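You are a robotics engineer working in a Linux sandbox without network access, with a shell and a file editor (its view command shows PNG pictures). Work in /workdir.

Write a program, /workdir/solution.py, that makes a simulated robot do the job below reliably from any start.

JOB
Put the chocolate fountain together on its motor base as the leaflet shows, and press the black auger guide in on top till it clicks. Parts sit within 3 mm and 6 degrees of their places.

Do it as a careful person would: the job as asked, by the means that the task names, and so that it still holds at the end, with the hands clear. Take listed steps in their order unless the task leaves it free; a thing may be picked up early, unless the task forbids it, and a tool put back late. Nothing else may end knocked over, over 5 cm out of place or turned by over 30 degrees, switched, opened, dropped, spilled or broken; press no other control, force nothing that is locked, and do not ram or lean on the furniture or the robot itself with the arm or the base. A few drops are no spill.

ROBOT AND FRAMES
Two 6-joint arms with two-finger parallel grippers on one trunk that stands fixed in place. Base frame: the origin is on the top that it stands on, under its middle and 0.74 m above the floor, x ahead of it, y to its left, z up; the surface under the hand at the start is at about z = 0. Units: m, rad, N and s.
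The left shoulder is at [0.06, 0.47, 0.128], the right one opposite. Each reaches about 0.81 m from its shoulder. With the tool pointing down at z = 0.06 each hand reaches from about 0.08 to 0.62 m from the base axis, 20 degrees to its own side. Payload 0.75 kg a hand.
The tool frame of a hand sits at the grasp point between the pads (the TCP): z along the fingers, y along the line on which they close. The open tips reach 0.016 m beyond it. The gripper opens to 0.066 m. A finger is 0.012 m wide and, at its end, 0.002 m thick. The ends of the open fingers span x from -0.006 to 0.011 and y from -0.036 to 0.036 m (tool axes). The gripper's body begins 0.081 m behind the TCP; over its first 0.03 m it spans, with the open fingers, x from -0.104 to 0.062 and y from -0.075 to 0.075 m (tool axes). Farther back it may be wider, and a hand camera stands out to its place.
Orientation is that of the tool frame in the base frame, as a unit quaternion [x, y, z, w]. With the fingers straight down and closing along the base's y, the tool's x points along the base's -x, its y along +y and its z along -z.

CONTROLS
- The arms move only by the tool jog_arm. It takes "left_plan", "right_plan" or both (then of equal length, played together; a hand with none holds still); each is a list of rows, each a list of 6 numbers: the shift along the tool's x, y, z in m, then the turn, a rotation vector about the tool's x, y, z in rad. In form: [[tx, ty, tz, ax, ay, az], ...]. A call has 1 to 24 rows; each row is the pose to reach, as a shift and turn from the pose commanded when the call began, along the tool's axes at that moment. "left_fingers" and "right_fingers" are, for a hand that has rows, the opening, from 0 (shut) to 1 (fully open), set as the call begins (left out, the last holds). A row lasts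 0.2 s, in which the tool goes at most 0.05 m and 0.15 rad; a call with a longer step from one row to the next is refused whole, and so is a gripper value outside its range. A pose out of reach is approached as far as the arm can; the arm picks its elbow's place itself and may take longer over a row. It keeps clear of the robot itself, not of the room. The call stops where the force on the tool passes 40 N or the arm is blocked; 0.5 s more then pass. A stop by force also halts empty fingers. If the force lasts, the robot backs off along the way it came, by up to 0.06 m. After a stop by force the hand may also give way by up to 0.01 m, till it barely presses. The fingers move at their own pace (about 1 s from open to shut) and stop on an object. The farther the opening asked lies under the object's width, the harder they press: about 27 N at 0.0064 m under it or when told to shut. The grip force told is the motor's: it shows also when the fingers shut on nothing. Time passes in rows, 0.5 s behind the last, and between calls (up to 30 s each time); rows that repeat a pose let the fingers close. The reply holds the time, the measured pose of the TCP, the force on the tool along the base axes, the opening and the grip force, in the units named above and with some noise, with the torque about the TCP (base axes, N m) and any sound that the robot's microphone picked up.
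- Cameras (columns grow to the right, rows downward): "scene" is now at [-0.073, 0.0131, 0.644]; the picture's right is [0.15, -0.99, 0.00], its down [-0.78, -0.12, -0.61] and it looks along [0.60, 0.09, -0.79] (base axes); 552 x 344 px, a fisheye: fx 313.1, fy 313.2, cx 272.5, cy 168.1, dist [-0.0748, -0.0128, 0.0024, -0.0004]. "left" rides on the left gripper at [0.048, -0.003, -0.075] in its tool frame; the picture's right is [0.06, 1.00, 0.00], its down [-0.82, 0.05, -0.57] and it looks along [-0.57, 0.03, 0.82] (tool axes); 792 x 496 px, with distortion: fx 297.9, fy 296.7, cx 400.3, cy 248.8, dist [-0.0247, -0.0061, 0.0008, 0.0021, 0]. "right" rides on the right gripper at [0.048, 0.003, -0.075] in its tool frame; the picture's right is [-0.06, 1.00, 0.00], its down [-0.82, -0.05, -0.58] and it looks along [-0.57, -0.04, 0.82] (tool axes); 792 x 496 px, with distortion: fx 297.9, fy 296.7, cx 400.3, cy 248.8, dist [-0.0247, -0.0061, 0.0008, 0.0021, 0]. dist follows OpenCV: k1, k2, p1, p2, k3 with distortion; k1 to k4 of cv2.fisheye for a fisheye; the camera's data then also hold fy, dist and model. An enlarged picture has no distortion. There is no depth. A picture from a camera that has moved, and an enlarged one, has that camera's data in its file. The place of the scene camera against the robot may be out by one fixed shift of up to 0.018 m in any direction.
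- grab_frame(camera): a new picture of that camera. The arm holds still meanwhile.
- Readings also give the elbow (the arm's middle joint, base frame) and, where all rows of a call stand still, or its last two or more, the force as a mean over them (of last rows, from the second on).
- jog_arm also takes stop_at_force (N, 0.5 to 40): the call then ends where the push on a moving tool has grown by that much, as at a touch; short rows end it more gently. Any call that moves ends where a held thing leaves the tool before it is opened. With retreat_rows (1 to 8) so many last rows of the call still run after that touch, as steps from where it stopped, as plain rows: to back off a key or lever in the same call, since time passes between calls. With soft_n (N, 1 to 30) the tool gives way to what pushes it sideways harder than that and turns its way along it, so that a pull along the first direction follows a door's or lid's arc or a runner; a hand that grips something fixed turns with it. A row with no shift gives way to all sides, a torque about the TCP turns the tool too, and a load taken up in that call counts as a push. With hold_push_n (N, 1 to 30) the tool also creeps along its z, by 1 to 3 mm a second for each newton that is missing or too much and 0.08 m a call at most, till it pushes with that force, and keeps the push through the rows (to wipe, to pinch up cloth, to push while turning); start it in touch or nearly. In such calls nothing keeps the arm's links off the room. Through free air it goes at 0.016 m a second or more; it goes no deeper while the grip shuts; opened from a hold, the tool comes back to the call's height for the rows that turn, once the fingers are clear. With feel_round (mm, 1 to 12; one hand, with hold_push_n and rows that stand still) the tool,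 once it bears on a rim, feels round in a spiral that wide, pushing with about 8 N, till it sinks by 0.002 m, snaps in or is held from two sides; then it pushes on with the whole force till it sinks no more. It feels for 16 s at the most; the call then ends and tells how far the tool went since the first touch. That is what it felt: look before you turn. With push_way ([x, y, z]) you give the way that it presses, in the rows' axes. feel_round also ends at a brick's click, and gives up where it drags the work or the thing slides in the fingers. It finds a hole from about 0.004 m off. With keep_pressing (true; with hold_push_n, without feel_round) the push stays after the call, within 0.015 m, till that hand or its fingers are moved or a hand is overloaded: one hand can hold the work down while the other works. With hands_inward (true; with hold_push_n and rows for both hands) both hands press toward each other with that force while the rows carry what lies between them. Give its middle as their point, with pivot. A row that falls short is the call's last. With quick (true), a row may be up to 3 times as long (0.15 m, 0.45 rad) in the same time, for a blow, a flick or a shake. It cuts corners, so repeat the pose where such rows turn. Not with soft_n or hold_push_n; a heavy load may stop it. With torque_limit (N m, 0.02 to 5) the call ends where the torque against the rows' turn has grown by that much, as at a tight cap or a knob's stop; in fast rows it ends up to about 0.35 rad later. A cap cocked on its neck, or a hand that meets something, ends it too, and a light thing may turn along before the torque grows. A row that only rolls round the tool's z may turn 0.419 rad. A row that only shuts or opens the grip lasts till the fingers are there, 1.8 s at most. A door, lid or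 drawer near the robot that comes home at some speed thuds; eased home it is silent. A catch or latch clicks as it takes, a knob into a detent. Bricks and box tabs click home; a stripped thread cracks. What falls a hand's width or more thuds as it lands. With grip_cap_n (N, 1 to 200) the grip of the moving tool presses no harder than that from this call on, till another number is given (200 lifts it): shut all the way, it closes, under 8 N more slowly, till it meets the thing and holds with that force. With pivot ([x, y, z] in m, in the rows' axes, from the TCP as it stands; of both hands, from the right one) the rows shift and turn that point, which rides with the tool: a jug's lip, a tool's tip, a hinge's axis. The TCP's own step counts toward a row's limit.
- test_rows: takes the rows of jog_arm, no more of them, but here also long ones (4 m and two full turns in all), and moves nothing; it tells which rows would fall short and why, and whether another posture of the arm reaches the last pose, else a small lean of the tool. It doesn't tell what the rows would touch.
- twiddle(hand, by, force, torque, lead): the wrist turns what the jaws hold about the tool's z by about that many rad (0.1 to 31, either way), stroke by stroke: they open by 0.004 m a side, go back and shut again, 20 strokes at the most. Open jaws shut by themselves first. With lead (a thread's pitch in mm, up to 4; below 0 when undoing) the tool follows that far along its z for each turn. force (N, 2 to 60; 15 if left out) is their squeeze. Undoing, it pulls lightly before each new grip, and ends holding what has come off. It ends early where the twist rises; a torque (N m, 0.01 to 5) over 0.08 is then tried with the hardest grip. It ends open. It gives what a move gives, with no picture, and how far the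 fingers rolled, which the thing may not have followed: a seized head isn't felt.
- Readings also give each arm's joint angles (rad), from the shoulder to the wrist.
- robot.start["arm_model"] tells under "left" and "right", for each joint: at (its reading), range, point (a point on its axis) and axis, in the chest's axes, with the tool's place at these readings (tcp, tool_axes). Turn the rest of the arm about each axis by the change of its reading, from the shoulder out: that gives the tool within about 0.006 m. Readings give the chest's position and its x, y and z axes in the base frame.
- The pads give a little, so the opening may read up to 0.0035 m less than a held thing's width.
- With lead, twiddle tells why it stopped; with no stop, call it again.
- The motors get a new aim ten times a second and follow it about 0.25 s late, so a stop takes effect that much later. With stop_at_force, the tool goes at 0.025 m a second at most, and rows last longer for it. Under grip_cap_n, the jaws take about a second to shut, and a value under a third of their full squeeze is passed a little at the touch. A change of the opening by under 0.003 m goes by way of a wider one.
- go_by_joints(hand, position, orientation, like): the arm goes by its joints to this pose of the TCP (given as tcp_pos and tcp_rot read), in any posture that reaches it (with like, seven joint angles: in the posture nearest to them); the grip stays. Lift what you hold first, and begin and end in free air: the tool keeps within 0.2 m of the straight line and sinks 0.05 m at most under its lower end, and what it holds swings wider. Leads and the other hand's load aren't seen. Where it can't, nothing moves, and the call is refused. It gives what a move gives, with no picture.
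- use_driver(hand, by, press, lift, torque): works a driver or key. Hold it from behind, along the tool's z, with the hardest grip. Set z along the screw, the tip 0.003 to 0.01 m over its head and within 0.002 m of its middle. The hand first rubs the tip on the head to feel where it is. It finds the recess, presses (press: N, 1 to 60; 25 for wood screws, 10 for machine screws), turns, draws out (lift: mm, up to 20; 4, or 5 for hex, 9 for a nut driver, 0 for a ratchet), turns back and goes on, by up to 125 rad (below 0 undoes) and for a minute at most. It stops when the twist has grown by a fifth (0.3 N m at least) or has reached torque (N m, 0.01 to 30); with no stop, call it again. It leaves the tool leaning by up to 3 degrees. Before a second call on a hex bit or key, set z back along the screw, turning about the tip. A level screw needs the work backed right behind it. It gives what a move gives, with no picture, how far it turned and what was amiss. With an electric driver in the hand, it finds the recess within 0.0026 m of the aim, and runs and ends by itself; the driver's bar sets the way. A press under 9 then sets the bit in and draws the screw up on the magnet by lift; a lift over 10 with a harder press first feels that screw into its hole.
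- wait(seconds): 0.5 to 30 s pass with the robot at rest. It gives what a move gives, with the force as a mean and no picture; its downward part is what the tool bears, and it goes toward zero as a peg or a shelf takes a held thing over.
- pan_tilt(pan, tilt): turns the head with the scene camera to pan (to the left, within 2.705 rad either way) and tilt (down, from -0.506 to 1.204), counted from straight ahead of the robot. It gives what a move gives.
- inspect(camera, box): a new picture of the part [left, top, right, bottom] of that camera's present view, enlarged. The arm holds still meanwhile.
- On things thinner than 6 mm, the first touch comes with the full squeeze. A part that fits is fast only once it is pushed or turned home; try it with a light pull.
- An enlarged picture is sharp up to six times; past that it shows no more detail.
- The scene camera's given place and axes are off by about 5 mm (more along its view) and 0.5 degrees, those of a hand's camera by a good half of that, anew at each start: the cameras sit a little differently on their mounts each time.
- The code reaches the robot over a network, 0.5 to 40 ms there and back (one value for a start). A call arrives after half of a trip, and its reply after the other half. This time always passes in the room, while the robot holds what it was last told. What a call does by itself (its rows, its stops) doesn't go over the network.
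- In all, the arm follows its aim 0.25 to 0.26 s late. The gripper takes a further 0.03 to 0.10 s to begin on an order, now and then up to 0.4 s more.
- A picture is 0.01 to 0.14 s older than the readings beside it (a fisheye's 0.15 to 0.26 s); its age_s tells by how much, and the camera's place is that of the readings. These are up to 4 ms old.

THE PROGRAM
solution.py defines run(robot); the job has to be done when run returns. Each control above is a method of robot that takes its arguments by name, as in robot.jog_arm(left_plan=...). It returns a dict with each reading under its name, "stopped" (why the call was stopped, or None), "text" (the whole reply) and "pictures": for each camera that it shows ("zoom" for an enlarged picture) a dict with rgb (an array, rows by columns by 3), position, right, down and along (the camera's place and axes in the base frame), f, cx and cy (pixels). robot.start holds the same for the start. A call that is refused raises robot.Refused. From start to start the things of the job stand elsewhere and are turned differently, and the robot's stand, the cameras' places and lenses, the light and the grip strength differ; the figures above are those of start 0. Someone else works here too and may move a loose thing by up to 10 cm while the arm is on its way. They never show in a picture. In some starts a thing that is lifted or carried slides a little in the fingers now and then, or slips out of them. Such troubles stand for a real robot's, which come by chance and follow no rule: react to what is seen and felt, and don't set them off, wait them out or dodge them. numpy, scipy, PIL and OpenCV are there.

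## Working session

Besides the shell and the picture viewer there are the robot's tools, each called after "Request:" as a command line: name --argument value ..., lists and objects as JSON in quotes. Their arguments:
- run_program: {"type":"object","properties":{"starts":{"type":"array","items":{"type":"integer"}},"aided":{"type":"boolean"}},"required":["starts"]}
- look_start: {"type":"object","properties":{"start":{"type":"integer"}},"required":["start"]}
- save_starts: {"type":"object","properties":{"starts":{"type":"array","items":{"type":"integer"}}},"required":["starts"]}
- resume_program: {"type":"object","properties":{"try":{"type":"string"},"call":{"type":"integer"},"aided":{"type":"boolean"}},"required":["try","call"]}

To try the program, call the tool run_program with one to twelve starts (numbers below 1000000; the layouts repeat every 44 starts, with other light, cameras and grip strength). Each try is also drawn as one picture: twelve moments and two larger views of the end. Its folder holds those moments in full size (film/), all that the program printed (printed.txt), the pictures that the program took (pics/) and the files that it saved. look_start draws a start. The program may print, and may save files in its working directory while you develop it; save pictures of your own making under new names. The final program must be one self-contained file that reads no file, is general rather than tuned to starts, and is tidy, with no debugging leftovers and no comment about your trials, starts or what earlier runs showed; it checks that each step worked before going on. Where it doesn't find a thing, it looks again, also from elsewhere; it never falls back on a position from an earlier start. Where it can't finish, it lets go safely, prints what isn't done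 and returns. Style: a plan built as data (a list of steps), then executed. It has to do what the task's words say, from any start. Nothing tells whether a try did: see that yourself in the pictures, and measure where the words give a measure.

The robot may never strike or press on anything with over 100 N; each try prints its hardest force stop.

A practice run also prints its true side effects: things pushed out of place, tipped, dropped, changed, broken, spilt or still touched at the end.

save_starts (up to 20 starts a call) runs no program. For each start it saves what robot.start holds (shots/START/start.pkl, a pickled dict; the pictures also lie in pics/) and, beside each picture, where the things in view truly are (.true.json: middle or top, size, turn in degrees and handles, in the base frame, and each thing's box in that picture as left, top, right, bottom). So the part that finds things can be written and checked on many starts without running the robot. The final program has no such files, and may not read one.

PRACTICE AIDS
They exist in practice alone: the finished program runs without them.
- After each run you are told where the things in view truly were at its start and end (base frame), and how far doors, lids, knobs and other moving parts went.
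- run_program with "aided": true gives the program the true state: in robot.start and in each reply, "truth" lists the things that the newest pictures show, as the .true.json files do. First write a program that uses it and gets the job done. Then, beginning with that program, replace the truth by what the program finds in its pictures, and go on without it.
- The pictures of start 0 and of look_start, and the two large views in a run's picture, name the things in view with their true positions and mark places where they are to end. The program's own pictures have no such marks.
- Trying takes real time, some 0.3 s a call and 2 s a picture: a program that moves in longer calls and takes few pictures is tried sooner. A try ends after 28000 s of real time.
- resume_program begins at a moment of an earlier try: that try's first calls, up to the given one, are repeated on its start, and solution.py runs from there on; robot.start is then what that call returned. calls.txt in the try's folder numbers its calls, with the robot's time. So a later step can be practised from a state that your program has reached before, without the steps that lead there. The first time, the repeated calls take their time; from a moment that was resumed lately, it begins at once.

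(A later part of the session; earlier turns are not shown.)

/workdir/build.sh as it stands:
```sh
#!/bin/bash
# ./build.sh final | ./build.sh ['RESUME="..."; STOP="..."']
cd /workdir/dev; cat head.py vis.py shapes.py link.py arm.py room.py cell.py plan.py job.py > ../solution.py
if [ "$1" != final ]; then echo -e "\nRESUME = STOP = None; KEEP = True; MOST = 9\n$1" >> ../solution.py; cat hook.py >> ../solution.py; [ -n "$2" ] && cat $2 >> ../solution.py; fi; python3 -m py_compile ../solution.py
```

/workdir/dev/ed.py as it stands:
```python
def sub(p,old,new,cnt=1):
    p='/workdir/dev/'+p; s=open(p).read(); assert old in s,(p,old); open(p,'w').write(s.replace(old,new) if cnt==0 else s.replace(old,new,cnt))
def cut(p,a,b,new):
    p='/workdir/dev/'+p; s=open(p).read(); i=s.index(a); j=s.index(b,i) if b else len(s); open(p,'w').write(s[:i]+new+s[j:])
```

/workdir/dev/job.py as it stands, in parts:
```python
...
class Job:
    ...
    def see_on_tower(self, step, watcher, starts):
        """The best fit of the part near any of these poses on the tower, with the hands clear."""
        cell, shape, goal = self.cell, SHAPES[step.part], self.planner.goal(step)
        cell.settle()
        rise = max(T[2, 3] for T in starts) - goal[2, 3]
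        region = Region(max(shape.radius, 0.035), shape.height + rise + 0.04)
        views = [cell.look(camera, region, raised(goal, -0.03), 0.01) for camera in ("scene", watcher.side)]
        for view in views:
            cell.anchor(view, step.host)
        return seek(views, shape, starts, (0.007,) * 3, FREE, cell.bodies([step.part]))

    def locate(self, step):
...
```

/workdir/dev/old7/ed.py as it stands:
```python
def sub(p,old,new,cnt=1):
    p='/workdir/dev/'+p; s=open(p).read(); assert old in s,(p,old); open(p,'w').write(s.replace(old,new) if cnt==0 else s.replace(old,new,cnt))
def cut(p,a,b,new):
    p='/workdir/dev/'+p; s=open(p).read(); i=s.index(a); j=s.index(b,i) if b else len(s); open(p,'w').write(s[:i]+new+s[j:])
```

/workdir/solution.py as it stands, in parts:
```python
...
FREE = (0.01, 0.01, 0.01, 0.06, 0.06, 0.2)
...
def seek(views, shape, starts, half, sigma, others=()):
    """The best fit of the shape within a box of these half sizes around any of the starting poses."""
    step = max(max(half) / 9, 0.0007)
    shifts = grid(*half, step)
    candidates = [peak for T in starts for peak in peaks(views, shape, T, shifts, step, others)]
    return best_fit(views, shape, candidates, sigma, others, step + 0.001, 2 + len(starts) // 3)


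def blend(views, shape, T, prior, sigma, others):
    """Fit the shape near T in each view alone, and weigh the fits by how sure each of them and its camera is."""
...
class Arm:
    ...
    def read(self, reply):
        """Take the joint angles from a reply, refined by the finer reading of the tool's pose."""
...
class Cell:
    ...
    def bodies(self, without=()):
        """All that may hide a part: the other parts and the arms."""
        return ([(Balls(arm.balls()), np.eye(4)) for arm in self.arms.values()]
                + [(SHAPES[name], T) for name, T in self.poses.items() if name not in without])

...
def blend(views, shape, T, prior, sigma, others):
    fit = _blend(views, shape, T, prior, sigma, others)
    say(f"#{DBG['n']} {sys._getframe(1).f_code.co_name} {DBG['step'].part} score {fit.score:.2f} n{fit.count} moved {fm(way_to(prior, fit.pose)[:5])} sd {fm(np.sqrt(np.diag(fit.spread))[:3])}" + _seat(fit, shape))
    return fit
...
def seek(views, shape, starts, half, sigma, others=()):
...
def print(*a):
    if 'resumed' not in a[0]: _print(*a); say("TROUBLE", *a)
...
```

```bash
cd /workdir/dev; python3 - <<'E'
exec(open('ed.py').read())
sub('job.py',"""        return seek(views, shape, starts, (0.007,) * 3, FREE, cell.bodies([step.part]))
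""","""        others = cell.bodies([step.part])
        fit = seek(views, shape, starts, (0.007,) * 3, FREE, others)
        return fit._replace(pose=blend(views, shape, fit.pose, fit.pose, FREE, others).pose)
""")
E
cd ..; ./build.sh final; wc -l solution.py; awk 'length>120' solution.py; python3 -m pyflakes solution.py 2>&1 | head; grep -n -i -E 'debug|truth|open\(|pickle|start [0-9]|trial' solution.py; python3 - <<'E'
import re
s=open('/workdir/solution.py').read()
print('runs of >2 blank lines:',len(re.findall(r'\n{4,}',s)))
E
cp dev/{head,vis,shapes,link,arm,room,cell,plan,job}.py dev/old9/; cp solution.py dev/old9/solution_051.py; sed -n 1,45p solution.py
```

```text
1837 solution.py
python3.13: No module named pyflakes
runs of >2 blank lines: 0
"""Puts the chocolate fountain together on its motor base and clicks the auger guide in.

PLAN lists the steps in the leaflet's order. Each part is found by fitting its outline to the edges in the cameras'
pictures, gripped under the eye of the hand's camera, lined up over the tower with all three cameras and lowered with a
light push. With the hands clear it is then checked in its seat. A step that goes wrong is begun anew, with empty hands
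and a new look at the table.
"""

import contextlib
import itertools
import re
from collections import namedtuple

import cv2
import numpy as np
from scipy.spatial import ConvexHull
from scipy.spatial.transform import Rotation

# ---------------------------------------------------------------- the plan

BASE = "motor base"
STAND = "auger stand"

# host, seat: the part from which this one's place is reckoned, and its height above that.
# entry: how far above its seat it is lined up before it goes on.
# grip, top: the height at which it is held, and that at which this hold ends.
# lean, most_lean: how far the hand should and may lean with it.
# stepped: whether it has a shoulder just below its hold, which the corners of leaning fingers have to stay above.
# click: whether it is pressed in till it clicks. pinch: whether it is held by its rim instead, to be turned over.
Step = namedtuple("Step", "part host seat entry grip top lean most_lean stepped click pinch", defaults=[False] * 3)
PLAN = [
    Step("basin", BASE, 0.0620, 0.034, 0.0120, 0.0176, 0.2, 0.45),
    Step("auger", BASE, 0.0740, 0.022, 0.1345, 0.1440, 0.7, 1.15, stepped=True),
    Step("column", "basin", 0.0042, 0.134, 0.1220, 0.1335, 0.3, 1.15),
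    Step("large tier", "column", 0.0409, 0.056, 0.0275, 0.0330, 0.2, 0.85),
    Step("medium tier", "column", 0.0669, 0.053, 0.0275, 0.0330, 0.2, 0.85),
    Step("small tier", "column", 0.0929, 0.042, 0.0275, 0.0330, 0.2, 0.85),
    Step("crown", "column", 0.1340, 0.018, 0.0155, 0.0210, 0.2, 0.85),
    Step("auger guide", "column", 0.1404, 0.014, 0.0220, 0.0320, 0.1, 0.60, click=True),
]


# ---------------------------------------------------------------- geometry

UP = np.array([0.0, 0.0, 1.0])
```

Request:
run_program --starts '[30,31,32,33,34,35,36,37,38,39,40,41]'

```text
start 30: the program ran to its end; ended at 690 s after 617 calls; force stops 0; side effects: none; picture: runs/051_start30/film.png
truly, at the start (base frame, m): fountain motor base middle [0.343, 0.015, 0.046], turned -87.0 degrees; fountain basin middle [0.396, 0.267, 0.021], turned -85.0 degrees; auger middle [0.216, 0.318, 0.083], turned -85.0 degrees; fountain column middle [0.098, -0.09, 0.074], turned 69.0 degrees; large tier middle [0.386, -0.305, 0.017], turned -169.0 degrees; medium tier middle [0.44, -0.115, 0.017], turned -90.0 degrees; small tier middle [0.177, -0.301, 0.017], turned -146.0 degrees; crown middle [0.268, -0.15, 0.011], turned 131.0 degrees; auger guide middle [0.475, 0.101, 0.017], turned -58.0 degrees; auger stand middle [0.216, 0.318, 0.015], turned -85.0 degrees; leaflet middle [0.619, 0.01, 0.133], turned -90.0 degrees; purple tea tin middle [0.345, -0.44, 0.03], turned -65.0 degrees
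truly, at the end (base frame, m): fountain motor base middle [0.343, 0.015, 0.046], turned -87.0 degrees; fountain basin middle [0.344, 0.015, 0.083], turned -118.0 degrees; auger middle [0.343, 0.015, 0.145], turned -62.0 degrees; fountain column middle [0.344, 0.016, 0.14], turned 95.0 degrees; large tier middle [0.343, 0.016, 0.124], turned -130.0 degrees; medium tier middle [0.344, 0.016, 0.15], turned -102.0 degrees; small tier middle [0.343, 0.016, 0.176], turned 130.0 degrees; crown middle [0.344, 0.016, 0.211], turned 153.0 degrees; auger guide middle [0.344, 0.016, 0.223], turned -37.0 degrees; purple tea tin middle [0.345, -0.44, 0.03], turned -65.0 degrees; green tea tin middle [0.435, -0.44, 0.03], turned -92.0 degrees; auger stand middle [0.217, 0.32, 0.015], turned -85.0 degrees; red tea tin middle [0.345, -0.525, 0.03], turned -74.0 degrees; yellow tea tin middle [0.435, -0.525, 0.03], turned -101.0 degrees; tea scoop middle [0.245, -0.53, 0.009], turned -90.0 degrees; blue tea tin middle [0.345, -0.61, 0.03], turned -83.0 degrees
Trouble: the left arm didn't get there: stopped in row 9 (left hand): the held thing left the tool; the commanded pose is now the measured one.
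Trouble: the right arm didn't get there: stopped in row 8 (right hand): the held thing left the tool; the commanded pose is now the measured one.
Done: all parts sit in their places, and the auger guide has clicked.

start 31: the program ran to its end; ended at 585 s after 542 calls; force stops 0; side effects: none; picture: runs/051_start31/film.png
truly, at the start (base frame, m): fountain motor base middle [0.287, 0.101, 0.046], turned 158.0 degrees; fountain basin middle [0.305, 0.31, 0.021], turned -90.0 degrees; auger middle [0.098, 0.343, 0.083], turned -117.0 degrees; fountain column middle [0.058, 0.095, 0.074], turned -55.0 degrees; large tier middle [0.294, -0.227, 0.017], turned -92.0 degrees; medium tier middle [0.335, -0.078, 0.017], turned -90.0 degrees; small tier middle [0.005, -0.273, 0.017], turned -152.0 degrees; crown middle [0.132, -0.114, 0.011], turned 33.0 degrees; auger guide middle [0.044, -0.079, 0.017], turned 138.0 degrees; leaflet middle [0.519, 0.06, 0.133], turned -90.0 degrees; green tea tin middle [0.335, -0.39, 0.03], turned -92.0 degrees; purple tea tin middle [0.245, -0.39, 0.03], turned -65.0 degrees; auger stand middle [0.098, 0.343, 0.015], turned -117.0 degrees; yellow tea tin middle [0.335, -0.475, 0.03], turned -101.0 degrees; red tea tin middle [0.245, -0.475, 0.03], turned -74.0 degrees
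truly, at the end (base frame, m): fountain motor base middle [0.287, 0.101, 0.046], turned 158.0 degrees; fountain basin middle [0.287, 0.101, 0.083], turned -119.0 degrees; fountain column middle [0.288, 0.101, 0.14], turned -27.0 degrees; large tier middle [0.288, 0.1, 0.124], turned -86.0 degrees; medium tier middle [0.288, 0.101, 0.15], turned -53.0 degrees; small tier middle [0.288, 0.101, 0.176], turned 87.0 degrees; crown middle [0.287, 0.101, 0.211], turned 37.0 degrees; auger guide middle [0.288, 0.101, 0.223], turned 153.0 degrees; green tea tin middle [0.335, -0.39, 0.03], turned -92.0 degrees; purple tea tin middle [0.245, -0.39, 0.03], turned -65.0 degrees; yellow tea tin middle [0.335, -0.475, 0.03], turned -101.0 degrees; red tea tin middle [0.245, -0.475, 0.03], turned -74.0 degrees; auger stand middle [0.1, 0.343, 0.015], turned -117.0 degrees; black tea tin middle [0.335, -0.56, 0.03], turned -110.0 degrees; blue tea tin middle [0.245, -0.56, 0.03], turned -83.0 degrees; tea scoop middle [0.145, -0.48, 0.009], turned -90.0 degrees
Trouble: the small tier has slid too far in the fingers.
Trouble: the left arm didn't get there: stopped in row 8 (left hand): the held thing left the tool; the commanded pose is now the measured one.
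Done: all parts sit in their places, and the auger guide has clicked.

start 32: the program ran to its end; ended at 553 s after 513 calls; force stops 0; side effects: none; picture: runs/051_start32/film.png
truly, at the start (base frame, m): fountain motor base middle [0.299, -0.011, 0.046], turned -83.0 degrees; fountain basin middle [0.388, 0.252, 0.021], turned -178.0 degrees; auger middle [0.152, 0.274, 0.083], turned -91.0 degrees; fountain column middle [0.192, 0.183, 0.074], turned 72.0 degrees; large tier middle [0.412, -0.29, 0.017], turned -91.0 degrees; medium tier middle [0.44, -0.115, 0.017], turned -90.0 degrees; small tier middle [0.26, -0.231, 0.017], turned -94.0 degrees; crown middle [0.144, -0.05, 0.011], turned -172.0 degrees; auger guide middle [0.163, -0.134, 0.017], turned 41.0 degrees; purple tea tin middle [0.345, -0.44, 0.03], turned -65.0 degrees; green tea tin middle [0.435, -0.44, 0.03], turned -92.0 degrees; auger stand middle [0.152, 0.274, 0.015], turned -91.0 degrees; red tea tin middle [0.345, -0.525, 0.03], turned -74.0 degrees; leaflet middle [0.619, 0.01, 0.133], turned -90.0 degrees; yellow tea tin middle [0.435, -0.525, 0.03], turned -101.0 degrees; tea scoop middle [0.245, -0.53, 0.009], turned -90.0 degrees
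truly, at the end (base frame, m): fountain motor base middle [0.299, -0.011, 0.046], turned -83.0 degrees; fountain basin middle [0.299, -0.011, 0.083], turned 152.0 degrees; auger middle [0.298, -0.011, 0.145], turned -36.0 degrees; fountain column middle [0.299, -0.01, 0.14], turned 55.0 degrees; large tier middle [0.299, -0.01, 0.124], turned -60.0 degrees; medium tier middle [0.299, -0.01, 0.15], turned -103.0 degrees; small tier middle [0.299, -0.01, 0.176], turned -107.0 degrees; crown middle [0.299, -0.01, 0.211], turned -111.0 degrees; auger guide middle [0.299, -0.01, 0.223], turned 87.0 degrees; purple tea tin middle [0.345, -0.44, 0.03], turned -65.0 degrees; green tea tin middle [0.435, -0.44, 0.03], turned -92.0 degrees; red tea tin middle [0.345, -0.525, 0.03], turned -74.0 degrees; auger stand middle [0.153, 0.275, 0.015], turned -91.0 degrees; yellow tea tin middle [0.435, -0.525, 0.03], turned -101.0 degrees; tea scoop middle [0.245, -0.53, 0.009], turned -90.0 degrees; blue tea tin middle [0.345, -0.61, 0.03], turned -83.0 degrees
Done: all parts sit in their places, and the auger guide has clicked.

start 33: the program ran to its end; ended at 575 s after 516 calls; force stops 0; side effects: none; picture: runs/051_start33/film.png
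truly, at the start (base frame, m): fountain motor base middle [0.176, 0.098, 0.046], turned 175.0 degrees; fountain basin middle [0.39, 0.39, 0.021], turned -90.0 degrees; auger middle [0.199, 0.383, 0.083], turned -60.0 degrees; fountain column middle [0.124, 0.23, 0.074], turned 167.0 degrees; large tier middle [0.41, -0.128, 0.017], turned -94.0 degrees; medium tier middle [0.435, 0.039, 0.017], turned -95.0 degrees; small tier middle [0.195, -0.172, 0.017], turned 52.0 degrees; crown middle [0.319, 0.144, 0.011], turned -168.0 degrees; auger guide middle [0.293, 0.018, 0.017], turned -155.0 degrees; purple tea tin middle [0.345, -0.29, 0.03], turned -65.0 degrees; auger stand middle [0.199, 0.383, 0.015], turned -60.0 degrees; green tea tin middle [0.435, -0.29, 0.03], turned -92.0 degrees; leaflet middle [0.619, 0.16, 0.133], turned -90.0 degrees; red tea tin middle [0.345, -0.375, 0.03], turned -74.0 degrees; tea scoop middle [0.245, -0.38, 0.009], turned -90.0 degrees; yellow tea tin middle [0.435, -0.375, 0.03], turned -101.0 degrees
truly, at the end (base frame, m): fountain motor base middle [0.176, 0.098, 0.046], turned 175.0 degrees; fountain basin middle [0.176, 0.098, 0.083], turned -137.0 degrees; auger middle [0.176, 0.099, 0.145], turned -78.0 degrees; fountain column middle [0.176, 0.098, 0.14], turned -51.0 degrees; large tier middle [0.175, 0.098, 0.124], turned -75.0 degrees; medium tier middle [0.176, 0.098, 0.15], turned -120.0 degrees; small tier middle [0.176, 0.098, 0.176], turned 27.0 degrees; crown middle [0.176, 0.098, 0.211], turned 168.0 degrees; auger guide middle [0.176, 0.098, 0.223], turned -163.0 degrees; red tea tin middle [0.345, -0.375, 0.03], turned -74.0 degrees; purple tea tin middle [0.345, -0.29, 0.03], turned -65.0 degrees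; auger stand middle [0.198, 0.384, 0.015], turned -60.0 degrees; tea scoop middle [0.245, -0.38, 0.009], turned -90.0 degrees; blue tea tin middle [0.345, -0.46, 0.03], turned -83.0 degrees; yellow tea tin middle [0.435, -0.375, 0.03], turned -101.0 degrees; green tea tin middle [0.435, -0.29, 0.03], turned -92.0 degrees
Trouble: the crown isn't where it was.
Done: all parts sit in their places, and the auger guide has clicked.

start 34: the program ran to its end; ended at 620 s after 574 calls; force stops 0; side effects: none; picture: runs/051_start34/film.png
truly, at the start (base frame, m): fountain motor base middle [0.294, 0.102, 0.046], turned -87.0 degrees; fountain basin middle [0.392, 0.319, 0.021], turned -93.0 degrees; auger middle [0.104, 0.297, 0.083], turned -56.0 degrees; fountain column middle [0.244, -0.051, 0.074], turned -5.0 degrees; large tier middle [0.338, -0.241, 0.017], turned -76.0 degrees; medium tier middle [0.437, -0.063, 0.017], turned -102.0 degrees; small tier middle [0.087, -0.148, 0.017], turned -170.0 degrees; crown middle [0.14, 0.134, 0.011], turned 137.0 degrees; auger guide middle [0.176, -0.052, 0.017], turned 119.0 degrees; purple tea tin middle [0.345, -0.39, 0.03], turned -65.0 degrees; leaflet middle [0.619, 0.06, 0.133], turned -90.0 degrees; green tea tin middle [0.435, -0.39, 0.03], turned -92.0 degrees; auger stand middle [0.104, 0.297, 0.015], turned -56.0 degrees; red tea tin middle [0.345, -0.475, 0.03], turned -74.0 degrees; yellow tea tin middle [0.435, -0.475, 0.03], turned -101.0 degrees; tea scoop middle [0.245, -0.48, 0.009], turned -90.0 degrees
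truly, at the end (base frame, m): fountain motor base middle [0.294, 0.102, 0.046], turned -87.0 degrees; fountain basin middle [0.294, 0.102, 0.083], turned -124.0 degrees; fountain column middle [0.294, 0.102, 0.14], turned 10.0 degrees; large tier middle [0.294, 0.102, 0.124], turned 36.0 degrees; medium tier middle [0.294, 0.103, 0.15], turned -98.0 degrees; small tier middle [-0.008, -0.125, 0.017], turned -170.0 degrees; crown middle [0.14, 0.134, 0.011], turned 137.0 degrees; auger guide middle [0.176, -0.052, 0.017], turned 119.0 degrees; purple tea tin middle [0.345, -0.39, 0.03], turned -65.0 degrees; green tea tin middle [0.435, -0.39, 0.03], turned -92.0 degrees; red tea tin middle [0.345, -0.475, 0.03], turned -74.0 degrees; yellow tea tin middle [0.435, -0.475, 0.03], turned -101.0 degrees; tea scoop middle [0.245, -0.48, 0.009], turned -90.0 degrees; blue tea tin middle [0.345, -0.56, 0.03], turned -83.0 degrees; black tea tin middle [0.435, -0.56, 0.03], turned -110.0 degrees; auger stand middle [0.105, 0.297, 0.015], turned -56.0 degrees
Trouble: the small tier isn't where it was.
Trouble: the fingers don't get round the small tier.
Trouble: something is in the left hand's way.
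Trouble: something is in the left hand's way.
Trouble: the fingers don't get round the small tier.
Trouble: the fingers don't get round the small tier.
Trouble: the fingers don't get round the small tier.
Not done: small tier, crown, auger guide.

start 35: the program ran to its end; ended at 635 s after 593 calls; force stops 0; side effects: none; picture: runs/051_start35/film.png
truly, at the start (base frame, m): fountain motor base middle [0.227, 0.196, 0.046], turned -21.0 degrees; fountain basin middle [0.431, 0.477, 0.021], turned -168.0 degrees; auger middle [0.156, 0.348, 0.083], turned -91.0 degrees; fountain column middle [0.12, 0.045, 0.074], turned 34.0 degrees; large tier middle [0.472, -0.2, 0.017], turned -102.0 degrees; medium tier middle [0.428, 0.025, 0.017], turned -87.0 degrees; small tier middle [0.143, -0.264, 0.017], turned -67.0 degrees; crown middle [0.165, -0.149, 0.011], turned 154.0 degrees; auger guide middle [0.361, 0.225, 0.017], turned 107.0 degrees; leaflet middle [0.619, 0.11, 0.133], turned -90.0 degrees; purple tea tin middle [0.345, -0.34, 0.03], turned -65.0 degrees; green tea tin middle [0.435, -0.34, 0.03], turned -92.0 degrees; auger stand middle [0.156, 0.348, 0.015], turned -91.0 degrees; red tea tin middle [0.345, -0.425, 0.03], turned -74.0 degrees; yellow tea tin middle [0.435, -0.425, 0.03], turned -101.0 degrees; tea scoop middle [0.245, -0.43, 0.009], turned -90.0 degrees
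truly, at the end (base frame, m): fountain motor base middle [0.227, 0.196, 0.046], turned -20.0 degrees; fountain basin middle [0.227, 0.196, 0.083], turned 130.0 degrees; auger middle [0.227, 0.196, 0.145], turned -140.0 degrees; fountain column middle [0.228, 0.195, 0.14], turned 18.0 degrees; large tier middle [0.228, 0.194, 0.124], turned -167.0 degrees; medium tier middle [0.228, 0.195, 0.15], turned -135.0 degrees; small tier middle [0.228, 0.195, 0.176], turned -83.0 degrees; crown middle [0.227, 0.195, 0.211], turned 96.0 degrees; auger guide middle [0.228, 0.195, 0.223], turned 120.0 degrees; purple tea tin middle [0.345, -0.34, 0.03], turned -65.0 degrees; auger stand middle [0.156, 0.348, 0.015], turned -91.0 degrees; red tea tin middle [0.345, -0.425, 0.03], turned -74.0 degrees; green tea tin middle [0.435, -0.34, 0.03], turned -92.0 degrees; tea scoop middle [0.245, -0.43, 0.009], turned -90.0 degrees; yellow tea tin middle [0.435, -0.425, 0.03], turned -101.0 degrees; blue tea tin middle [0.345, -0.51, 0.03], turned -83.0 degrees
Trouble: the large tier isn't where it was.
Trouble: the left arm didn't get there: stopped in row 8 (left hand): the held thing left the tool; the commanded pose is now the measured one.
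Done: all parts sit in their places, and the auger guide has clicked.

start 36: the program ran to its end; ended at 562 s after 505 calls; force stops 0; side effects: none; picture: runs/051_start36/film.png
truly, at the start (base frame, m): fountain motor base middle [0.403, 0.074, 0.046], turned -38.0 degrees; fountain basin middle [0.389, 0.305, 0.021], turned 5.0 degrees; auger middle [0.225, 0.239, 0.083], turned -95.0 degrees; fountain column middle [0.118, 0.194, 0.074], turned 105.0 degrees; large tier middle [0.377, -0.302, 0.017], turned 81.0 degrees; medium tier middle [0.421, -0.115, 0.017], turned -103.0 degrees; small tier middle [0.139, -0.277, 0.017], turned 73.0 degrees; crown middle [0.137, -0.015, 0.011], turned 7.0 degrees; auger guide middle [0.242, 0.153, 0.017], turned -65.0 degrees; auger stand middle [0.225, 0.239, 0.015], turned -95.0 degrees; leaflet middle [0.619, 0.01, 0.133], turned -90.0 degrees; purple tea tin middle [0.345, -0.44, 0.03], turned -65.0 degrees; green tea tin middle [0.435, -0.44, 0.03], turned -92.0 degrees; red tea tin middle [0.345, -0.525, 0.03], turned -74.0 degrees
truly, at the end (base frame, m): fountain motor base middle [0.403, 0.074, 0.046], turned -38.0 degrees; fountain basin middle [0.403, 0.074, 0.083], turned -41.0 degrees; auger middle [0.403, 0.074, 0.145], turned -116.0 degrees; fountain column middle [0.403, 0.074, 0.14], turned 85.0 degrees; large tier middle [0.403, 0.075, 0.124], turned -134.0 degrees; medium tier middle [0.403, 0.074, 0.15], turned -99.0 degrees; small tier middle [0.404, 0.074, 0.176], turned -35.0 degrees; crown middle [0.403, 0.074, 0.211], turned 34.0 degrees; auger guide middle [0.403, 0.074, 0.223], turned -53.0 degrees; purple tea tin middle [0.345, -0.44, 0.03], turned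 -65.0 degrees; green tea tin middle [0.435, -0.44, 0.03], turned -92.0 degrees; auger stand middle [0.225, 0.236, 0.015], turned -95.0 degrees; red tea tin middle [0.345, -0.525, 0.03], turned -74.0 degrees; yellow tea tin middle [0.435, -0.525, 0.03], turned -101.0 degrees; tea scoop middle [0.245, -0.53, 0.009], turned -90.0 degrees; blue tea tin middle [0.345, -0.61, 0.03], turned -83.0 degrees
Done: all parts sit in their places, and the auger guide has clicked.

start 37: the program ran to its end; ended at 660 s after 558 calls; force stops 0; side effects: none; picture: runs/051_start37/film.png
truly, at the start (base frame, m): fountain motor base middle [0.383, 0.048, 0.046], turned 169.0 degrees; fountain basin middle [0.394, 0.257, 0.021], turned -92.0 degrees; auger middle [0.148, 0.275, 0.083], turned -110.0 degrees; fountain column middle [0.187, 0.171, 0.074], turned 33.0 degrees; large tier middle [0.466, -0.31, 0.017], turned -98.0 degrees; medium tier middle [0.42, -0.141, 0.017], turned -102.0 degrees; small tier middle [0.158, -0.039, 0.017], turned 24.0 degrees; crown middle [0.18, -0.21, 0.011], turned -143.0 degrees; auger guide middle [0.234, -0.313, 0.017], turned 155.0 degrees; purple tea tin middle [0.345, -0.44, 0.03], turned -65.0 degrees; green tea tin middle [0.435, -0.44, 0.03], turned -92.0 degrees; leaflet middle [0.619, 0.01, 0.133], turned -90.0 degrees; auger stand middle [0.148, 0.275, 0.015], turned -110.0 degrees; red tea tin middle [0.345, -0.525, 0.03], turned -74.0 degrees; yellow tea tin middle [0.435, -0.525, 0.03], turned -101.0 degrees; tea scoop middle [0.245, -0.53, 0.009], turned -90.0 degrees
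truly, at the end (base frame, m): fountain motor base middle [0.383, 0.049, 0.046], turned 170.0 degrees; fountain basin middle [0.384, 0.049, 0.083], turned -110.0 degrees; fountain column middle [0.384, 0.05, 0.14], turned -23.0 degrees; large tier middle [0.384, 0.05, 0.124], turned 4.0 degrees; medium tier middle [0.384, 0.05, 0.15], turned -70.0 degrees; small tier middle [0.384, 0.05, 0.176], turned 33.0 degrees; crown middle [0.384, 0.05, 0.211], turned -100.0 degrees; auger guide middle [0.384, 0.05, 0.223], turned 133.0 degrees; purple tea tin middle [0.345, -0.44, 0.03], turned -65.0 degrees; green tea tin middle [0.435, -0.44, 0.03], turned -92.0 degrees; red tea tin middle [0.345, -0.525, 0.03], turned -74.0 degrees; yellow tea tin middle [0.435, -0.525, 0.03], turned -101.0 degrees; auger stand middle [0.148, 0.276, 0.015], turned -110.0 degrees; tea scoop middle [0.245, -0.53, 0.009], turned -90.0 degrees; blue tea tin middle [0.345, -0.61, 0.03], turned -83.0 degrees; black tea tin middle [0.435, -0.61, 0.03], turned -110.0 degrees
Done: all parts sit in their places, and the auger guide has clicked.

start 38: the program ran to its end; ended at 590 s after 557 calls; force stops 0; side effects: none; picture: runs/051_start38/film.png
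truly, at the start (base frame, m): fountain motor base middle [0.308, 0.023, 0.046], turned -99.0 degrees; fountain basin middle [0.392, 0.259, 0.021], turned -94.0 degrees; auger middle [0.149, 0.282, 0.083], turned -122.0 degrees; fountain column middle [0.076, 0.125, 0.074], turned 64.0 degrees; large tier middle [0.46, -0.29, 0.017], turned -100.0 degrees; medium tier middle [0.411, -0.125, 0.017], turned -81.0 degrees; small tier middle [0.103, -0.268, 0.017], turned 172.0 degrees; crown middle [0.212, -0.185, 0.011], turned 51.0 degrees; auger guide middle [0.106, -0.021, 0.017], turned 134.0 degrees; leaflet middle [0.617, 0.027, 0.133], turned -90.0 degrees; auger stand middle [0.149, 0.282, 0.015], turned -122.0 degrees; purple tea tin middle [0.345, -0.44, 0.03], turned -65.0 degrees; green tea tin middle [0.435, -0.44, 0.03], turned -92.0 degrees; red tea tin middle [0.345, -0.525, 0.03], turned -74.0 degrees; tea scoop middle [0.245, -0.53, 0.009], turned -90.0 degrees; yellow tea tin middle [0.435, -0.525, 0.03], turned -101.0 degrees
truly, at the end (base frame, m): fountain motor base middle [0.308, 0.023, 0.046], turned -99.0 degrees; fountain basin middle [0.309, 0.023, 0.083], turned -107.0 degrees; fountain column middle [0.309, 0.023, 0.14], turned 47.0 degrees; large tier middle [0.309, 0.023, 0.124], turned -60.0 degrees; medium tier middle [0.309, 0.023, 0.15], turned -73.0 degrees; small tier middle [0.309, 0.023, 0.176], turned -164.0 degrees; crown middle [0.309, 0.023, 0.211], turned 45.0 degrees; auger guide middle [0.309, 0.023, 0.223], turned 142.0 degrees; purple tea tin middle [0.345, -0.44, 0.03], turned -65.0 degrees; green tea tin middle [0.435, -0.44, 0.03], turned -92.0 degrees; red tea tin middle [0.345, -0.525, 0.03], turned -74.0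 degrees; auger stand middle [0.151, 0.283, 0.015], turned -122.0 degrees; tea scoop middle [0.245, -0.53, 0.009], turned -90.0 degrees; yellow tea tin middle [0.435, -0.525, 0.03], turned -101.0 degrees; blue tea tin middle [0.345, -0.61, 0.03], turned -83.0 degrees; black tea tin middle [0.435, -0.61, 0.03], turned -110.0 degrees
Trouble: the basin isn't where it was.
Done: all parts sit in their places, and the auger guide has clicked.

start 39: the program ran to its end; ended at 572 s after 542 calls; force stops 0; side effects: none; picture: runs/051_start39/film.png
truly, at the start (base frame, m): fountain motor base middle [0.321, 0.027, 0.046], turned -90.0 degrees; fountain basin middle [0.389, 0.304, 0.021], turned -86.0 degrees; auger middle [0.219, 0.173, 0.083], turned -101.0 degrees; fountain column middle [0.162, -0.059, 0.074], turned 136.0 degrees; large tier middle [0.47, -0.309, 0.017], turned -96.0 degrees; medium tier middle [0.404, -0.132, 0.017], turned -95.0 degrees; small tier middle [0.14, -0.252, 0.017], turned 178.0 degrees; crown middle [0.247, -0.258, 0.011], turned -151.0 degrees; auger guide middle [0.263, -0.143, 0.017], turned 166.0 degrees; auger stand middle [0.219, 0.173, 0.015], turned -101.0 degrees; leaflet middle [0.619, 0.01, 0.133], turned -90.0 degrees; purple tea tin middle [0.345, -0.44, 0.03], turned -65.0 degrees; green tea tin middle [0.435, -0.44, 0.03], turned -92.0 degrees; red tea tin middle [0.345, -0.525, 0.03], turned -74.0 degrees; yellow tea tin middle [0.435, -0.525, 0.03], turned -101.0 degrees; tea scoop middle [0.245, -0.53, 0.009], turned -90.0 degrees
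truly, at the end (base frame, m): fountain motor base middle [0.321, 0.027, 0.046], turned -90.0 degrees; fountain basin middle [0.321, 0.027, 0.083], turned -103.0 degrees; auger middle [0.321, 0.027, 0.145], turned -119.0 degrees; fountain column middle [0.322, 0.026, 0.14], turned 151.0 degrees; large tier middle [0.322, 0.026, 0.124], turned -50.0 degrees; medium tier middle [0.322, 0.026, 0.15], turned -78.0 degrees; small tier middle [0.322, 0.026, 0.176], turned -145.0 degrees; crown middle [0.322, 0.026, 0.211], turned -146.0 degrees; auger guide middle [0.322, 0.026, 0.223], turned -165.0 degrees; purple tea tin middle [0.345, -0.44, 0.03], turned -65.0 degrees; green tea tin middle [0.435, -0.44, 0.03], turned -92.0 degrees; red tea tin middle [0.345, -0.525, 0.03], turned -74.0 degrees; auger stand middle [0.219, 0.173, 0.015], turned -101.0 degrees; yellow tea tin middle [0.435, -0.525, 0.03], turned -101.0 degrees; tea scoop middle [0.245, -0.53, 0.009], turned -90.0 degrees; blue tea tin middle [0.345, -0.61, 0.03], turned -83.0 degrees
Trouble: the basin isn't where it was.
Done: all parts sit in their places, and the auger guide has clicked.

start 40: the program ran to its end; ended at 554 s after 519 calls; force stops 0; side effects: none; picture: runs/051_start40/film.png
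truly, at the start (base frame, m): fountain motor base middle [0.352, 0.14, 0.046], turned -66.0 degrees; fountain basin middle [0.381, 0.364, 0.021], turned -92.0 degrees; auger middle [0.152, 0.379, 0.083], turned -112.0 degrees; fountain column middle [0.172, 0.16, 0.074], turned -43.0 degrees; large tier middle [0.379, -0.193, 0.017], turned -95.0 degrees; medium tier middle [0.442, -0.032, 0.017], turned -94.0 degrees; small tier middle [0.157, -0.161, 0.017], turned -81.0 degrees; crown middle [0.088, 0.063, 0.011], turned 166.0 degrees; auger guide middle [0.317, -0.024, 0.017], turned -62.0 degrees; black tea tin middle [0.435, -0.51, 0.03], turned -110.0 degrees; yellow tea tin middle [0.435, -0.425, 0.03], turned -101.0 degrees; blue tea tin middle [0.345, -0.51, 0.03], turned -83.0 degrees; red tea tin middle [0.345, -0.425, 0.03], turned -74.0 degrees; green tea tin middle [0.435, -0.34, 0.03], turned -92.0 degrees; purple tea tin middle [0.345, -0.34, 0.03], turned -65.0 degrees; tea scoop middle [0.245, -0.43, 0.009], turned -90.0 degrees
truly, at the end (base frame, m): fountain motor base middle [0.352, 0.14, 0.046], turned -66.0 degrees; fountain basin middle [0.352, 0.14, 0.083], turned -123.0 degrees; fountain column middle [0.353, 0.139, 0.14], turned 32.0 degrees; large tier middle [0.352, 0.139, 0.124], turned -94.0 degrees; medium tier middle [0.353, 0.139, 0.15], turned -80.0 degrees; small tier middle [0.353, 0.139, 0.176], turned -48.0 degrees; crown middle [0.353, 0.139, 0.211], turned 165.0 degrees; auger guide middle [0.353, 0.139, 0.223], turned -49.0 degrees; purple tea tin middle [0.345, -0.34, 0.03], turned -65.0 degrees; red tea tin middle [0.345, -0.425, 0.03], turned -74.0 degrees; green tea tin middle [0.435, -0.34, 0.03], turned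 -92.0 degrees; yellow tea tin middle [0.435, -0.425, 0.03], turned -101.0 degrees; auger stand middle [0.152, 0.378, 0.015], turned -112.0 degrees; tea scoop middle [0.245, -0.43, 0.009], turned -90.0 degrees; blue tea tin middle [0.345, -0.51, 0.03], turned -83.0 degrees; black tea tin middle [0.435, -0.51, 0.03], turned -110.0 degrees
Trouble: the small tier isn't where it was.
Done: all parts sit in their places, and the auger guide has clicked.

start 41: the program ran to its end; ended at 557 s after 490 calls; force stops 0; side effects: none; picture: runs/051_start41/film.png
truly, at the start (base frame, m): fountain motor base middle [0.341, 0.047, 0.046], turned -80.0 degrees; fountain basin middle [0.395, 0.261, 0.021], turned -93.0 degrees; auger middle [0.129, 0.163, 0.083], turned -77.0 degrees; fountain column middle [0.181, 0.057, 0.074], turned -73.0 degrees; large tier middle [0.421, -0.309, 0.017], turned -93.0 degrees; medium tier middle [0.44, -0.115, 0.017], turned -90.0 degrees; small tier middle [0.274, -0.285, 0.017], turned -13.0 degrees; crown middle [0.091, -0.144, 0.011], turned 6.0 degrees; auger guide middle [0.25, -0.128, 0.017], turned 97.0 degrees; green tea tin middle [0.435, -0.44, 0.03], turned -92.0 degrees; purple tea tin middle [0.345, -0.44, 0.03], turned -65.0 degrees; yellow tea tin middle [0.435, -0.525, 0.03], turned -101.0 degrees; red tea tin middle [0.345, -0.525, 0.03], turned -74.0 degrees; leaflet middle [0.613, -0.008, 0.133], turned -90.0 degrees; auger stand middle [0.129, 0.163, 0.015], turned -77.0 degrees; black tea tin middle [0.435, -0.61, 0.03], turned -110.0 degrees
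truly, at the end (base frame, m): fountain motor base middle [0.341, 0.047, 0.046], turned -80.0 degrees; fountain basin middle [0.34, 0.047, 0.083], turned -125.0 degrees; fountain column middle [0.34, 0.047, 0.14], turned -58.0 degrees; large tier middle [0.339, 0.047, 0.124], turned -69.0 degrees; medium tier middle [0.339, 0.047, 0.15], turned -56.0 degrees; small tier middle [0.34, 0.046, 0.176], turned 97.0 degrees; crown middle [0.34, 0.047, 0.211], turned 55.0 degrees; auger guide middle [0.34, 0.047, 0.223], turned 55.0 degrees; purple tea tin middle [0.345, -0.44, 0.03], turned -65.0 degrees; green tea tin middle [0.435, -0.44, 0.03], turned -92.0 degrees; red tea tin middle [0.345, -0.525, 0.03], turned -74.0 degrees; yellow tea tin middle [0.435, -0.525, 0.03], turned -101.0 degrees; tea scoop middle [0.245, -0.53, 0.009], turned -90.0 degrees; auger stand middle [0.131, 0.167, 0.015], turned -77.0 degrees; blue tea tin middle [0.345, -0.61, 0.03], turned -83.0 degrees; black tea tin middle [0.435, -0.61, 0.03], turned -110.0 degrees
Done: all parts sit in their places, and the auger guide has clicked.
```

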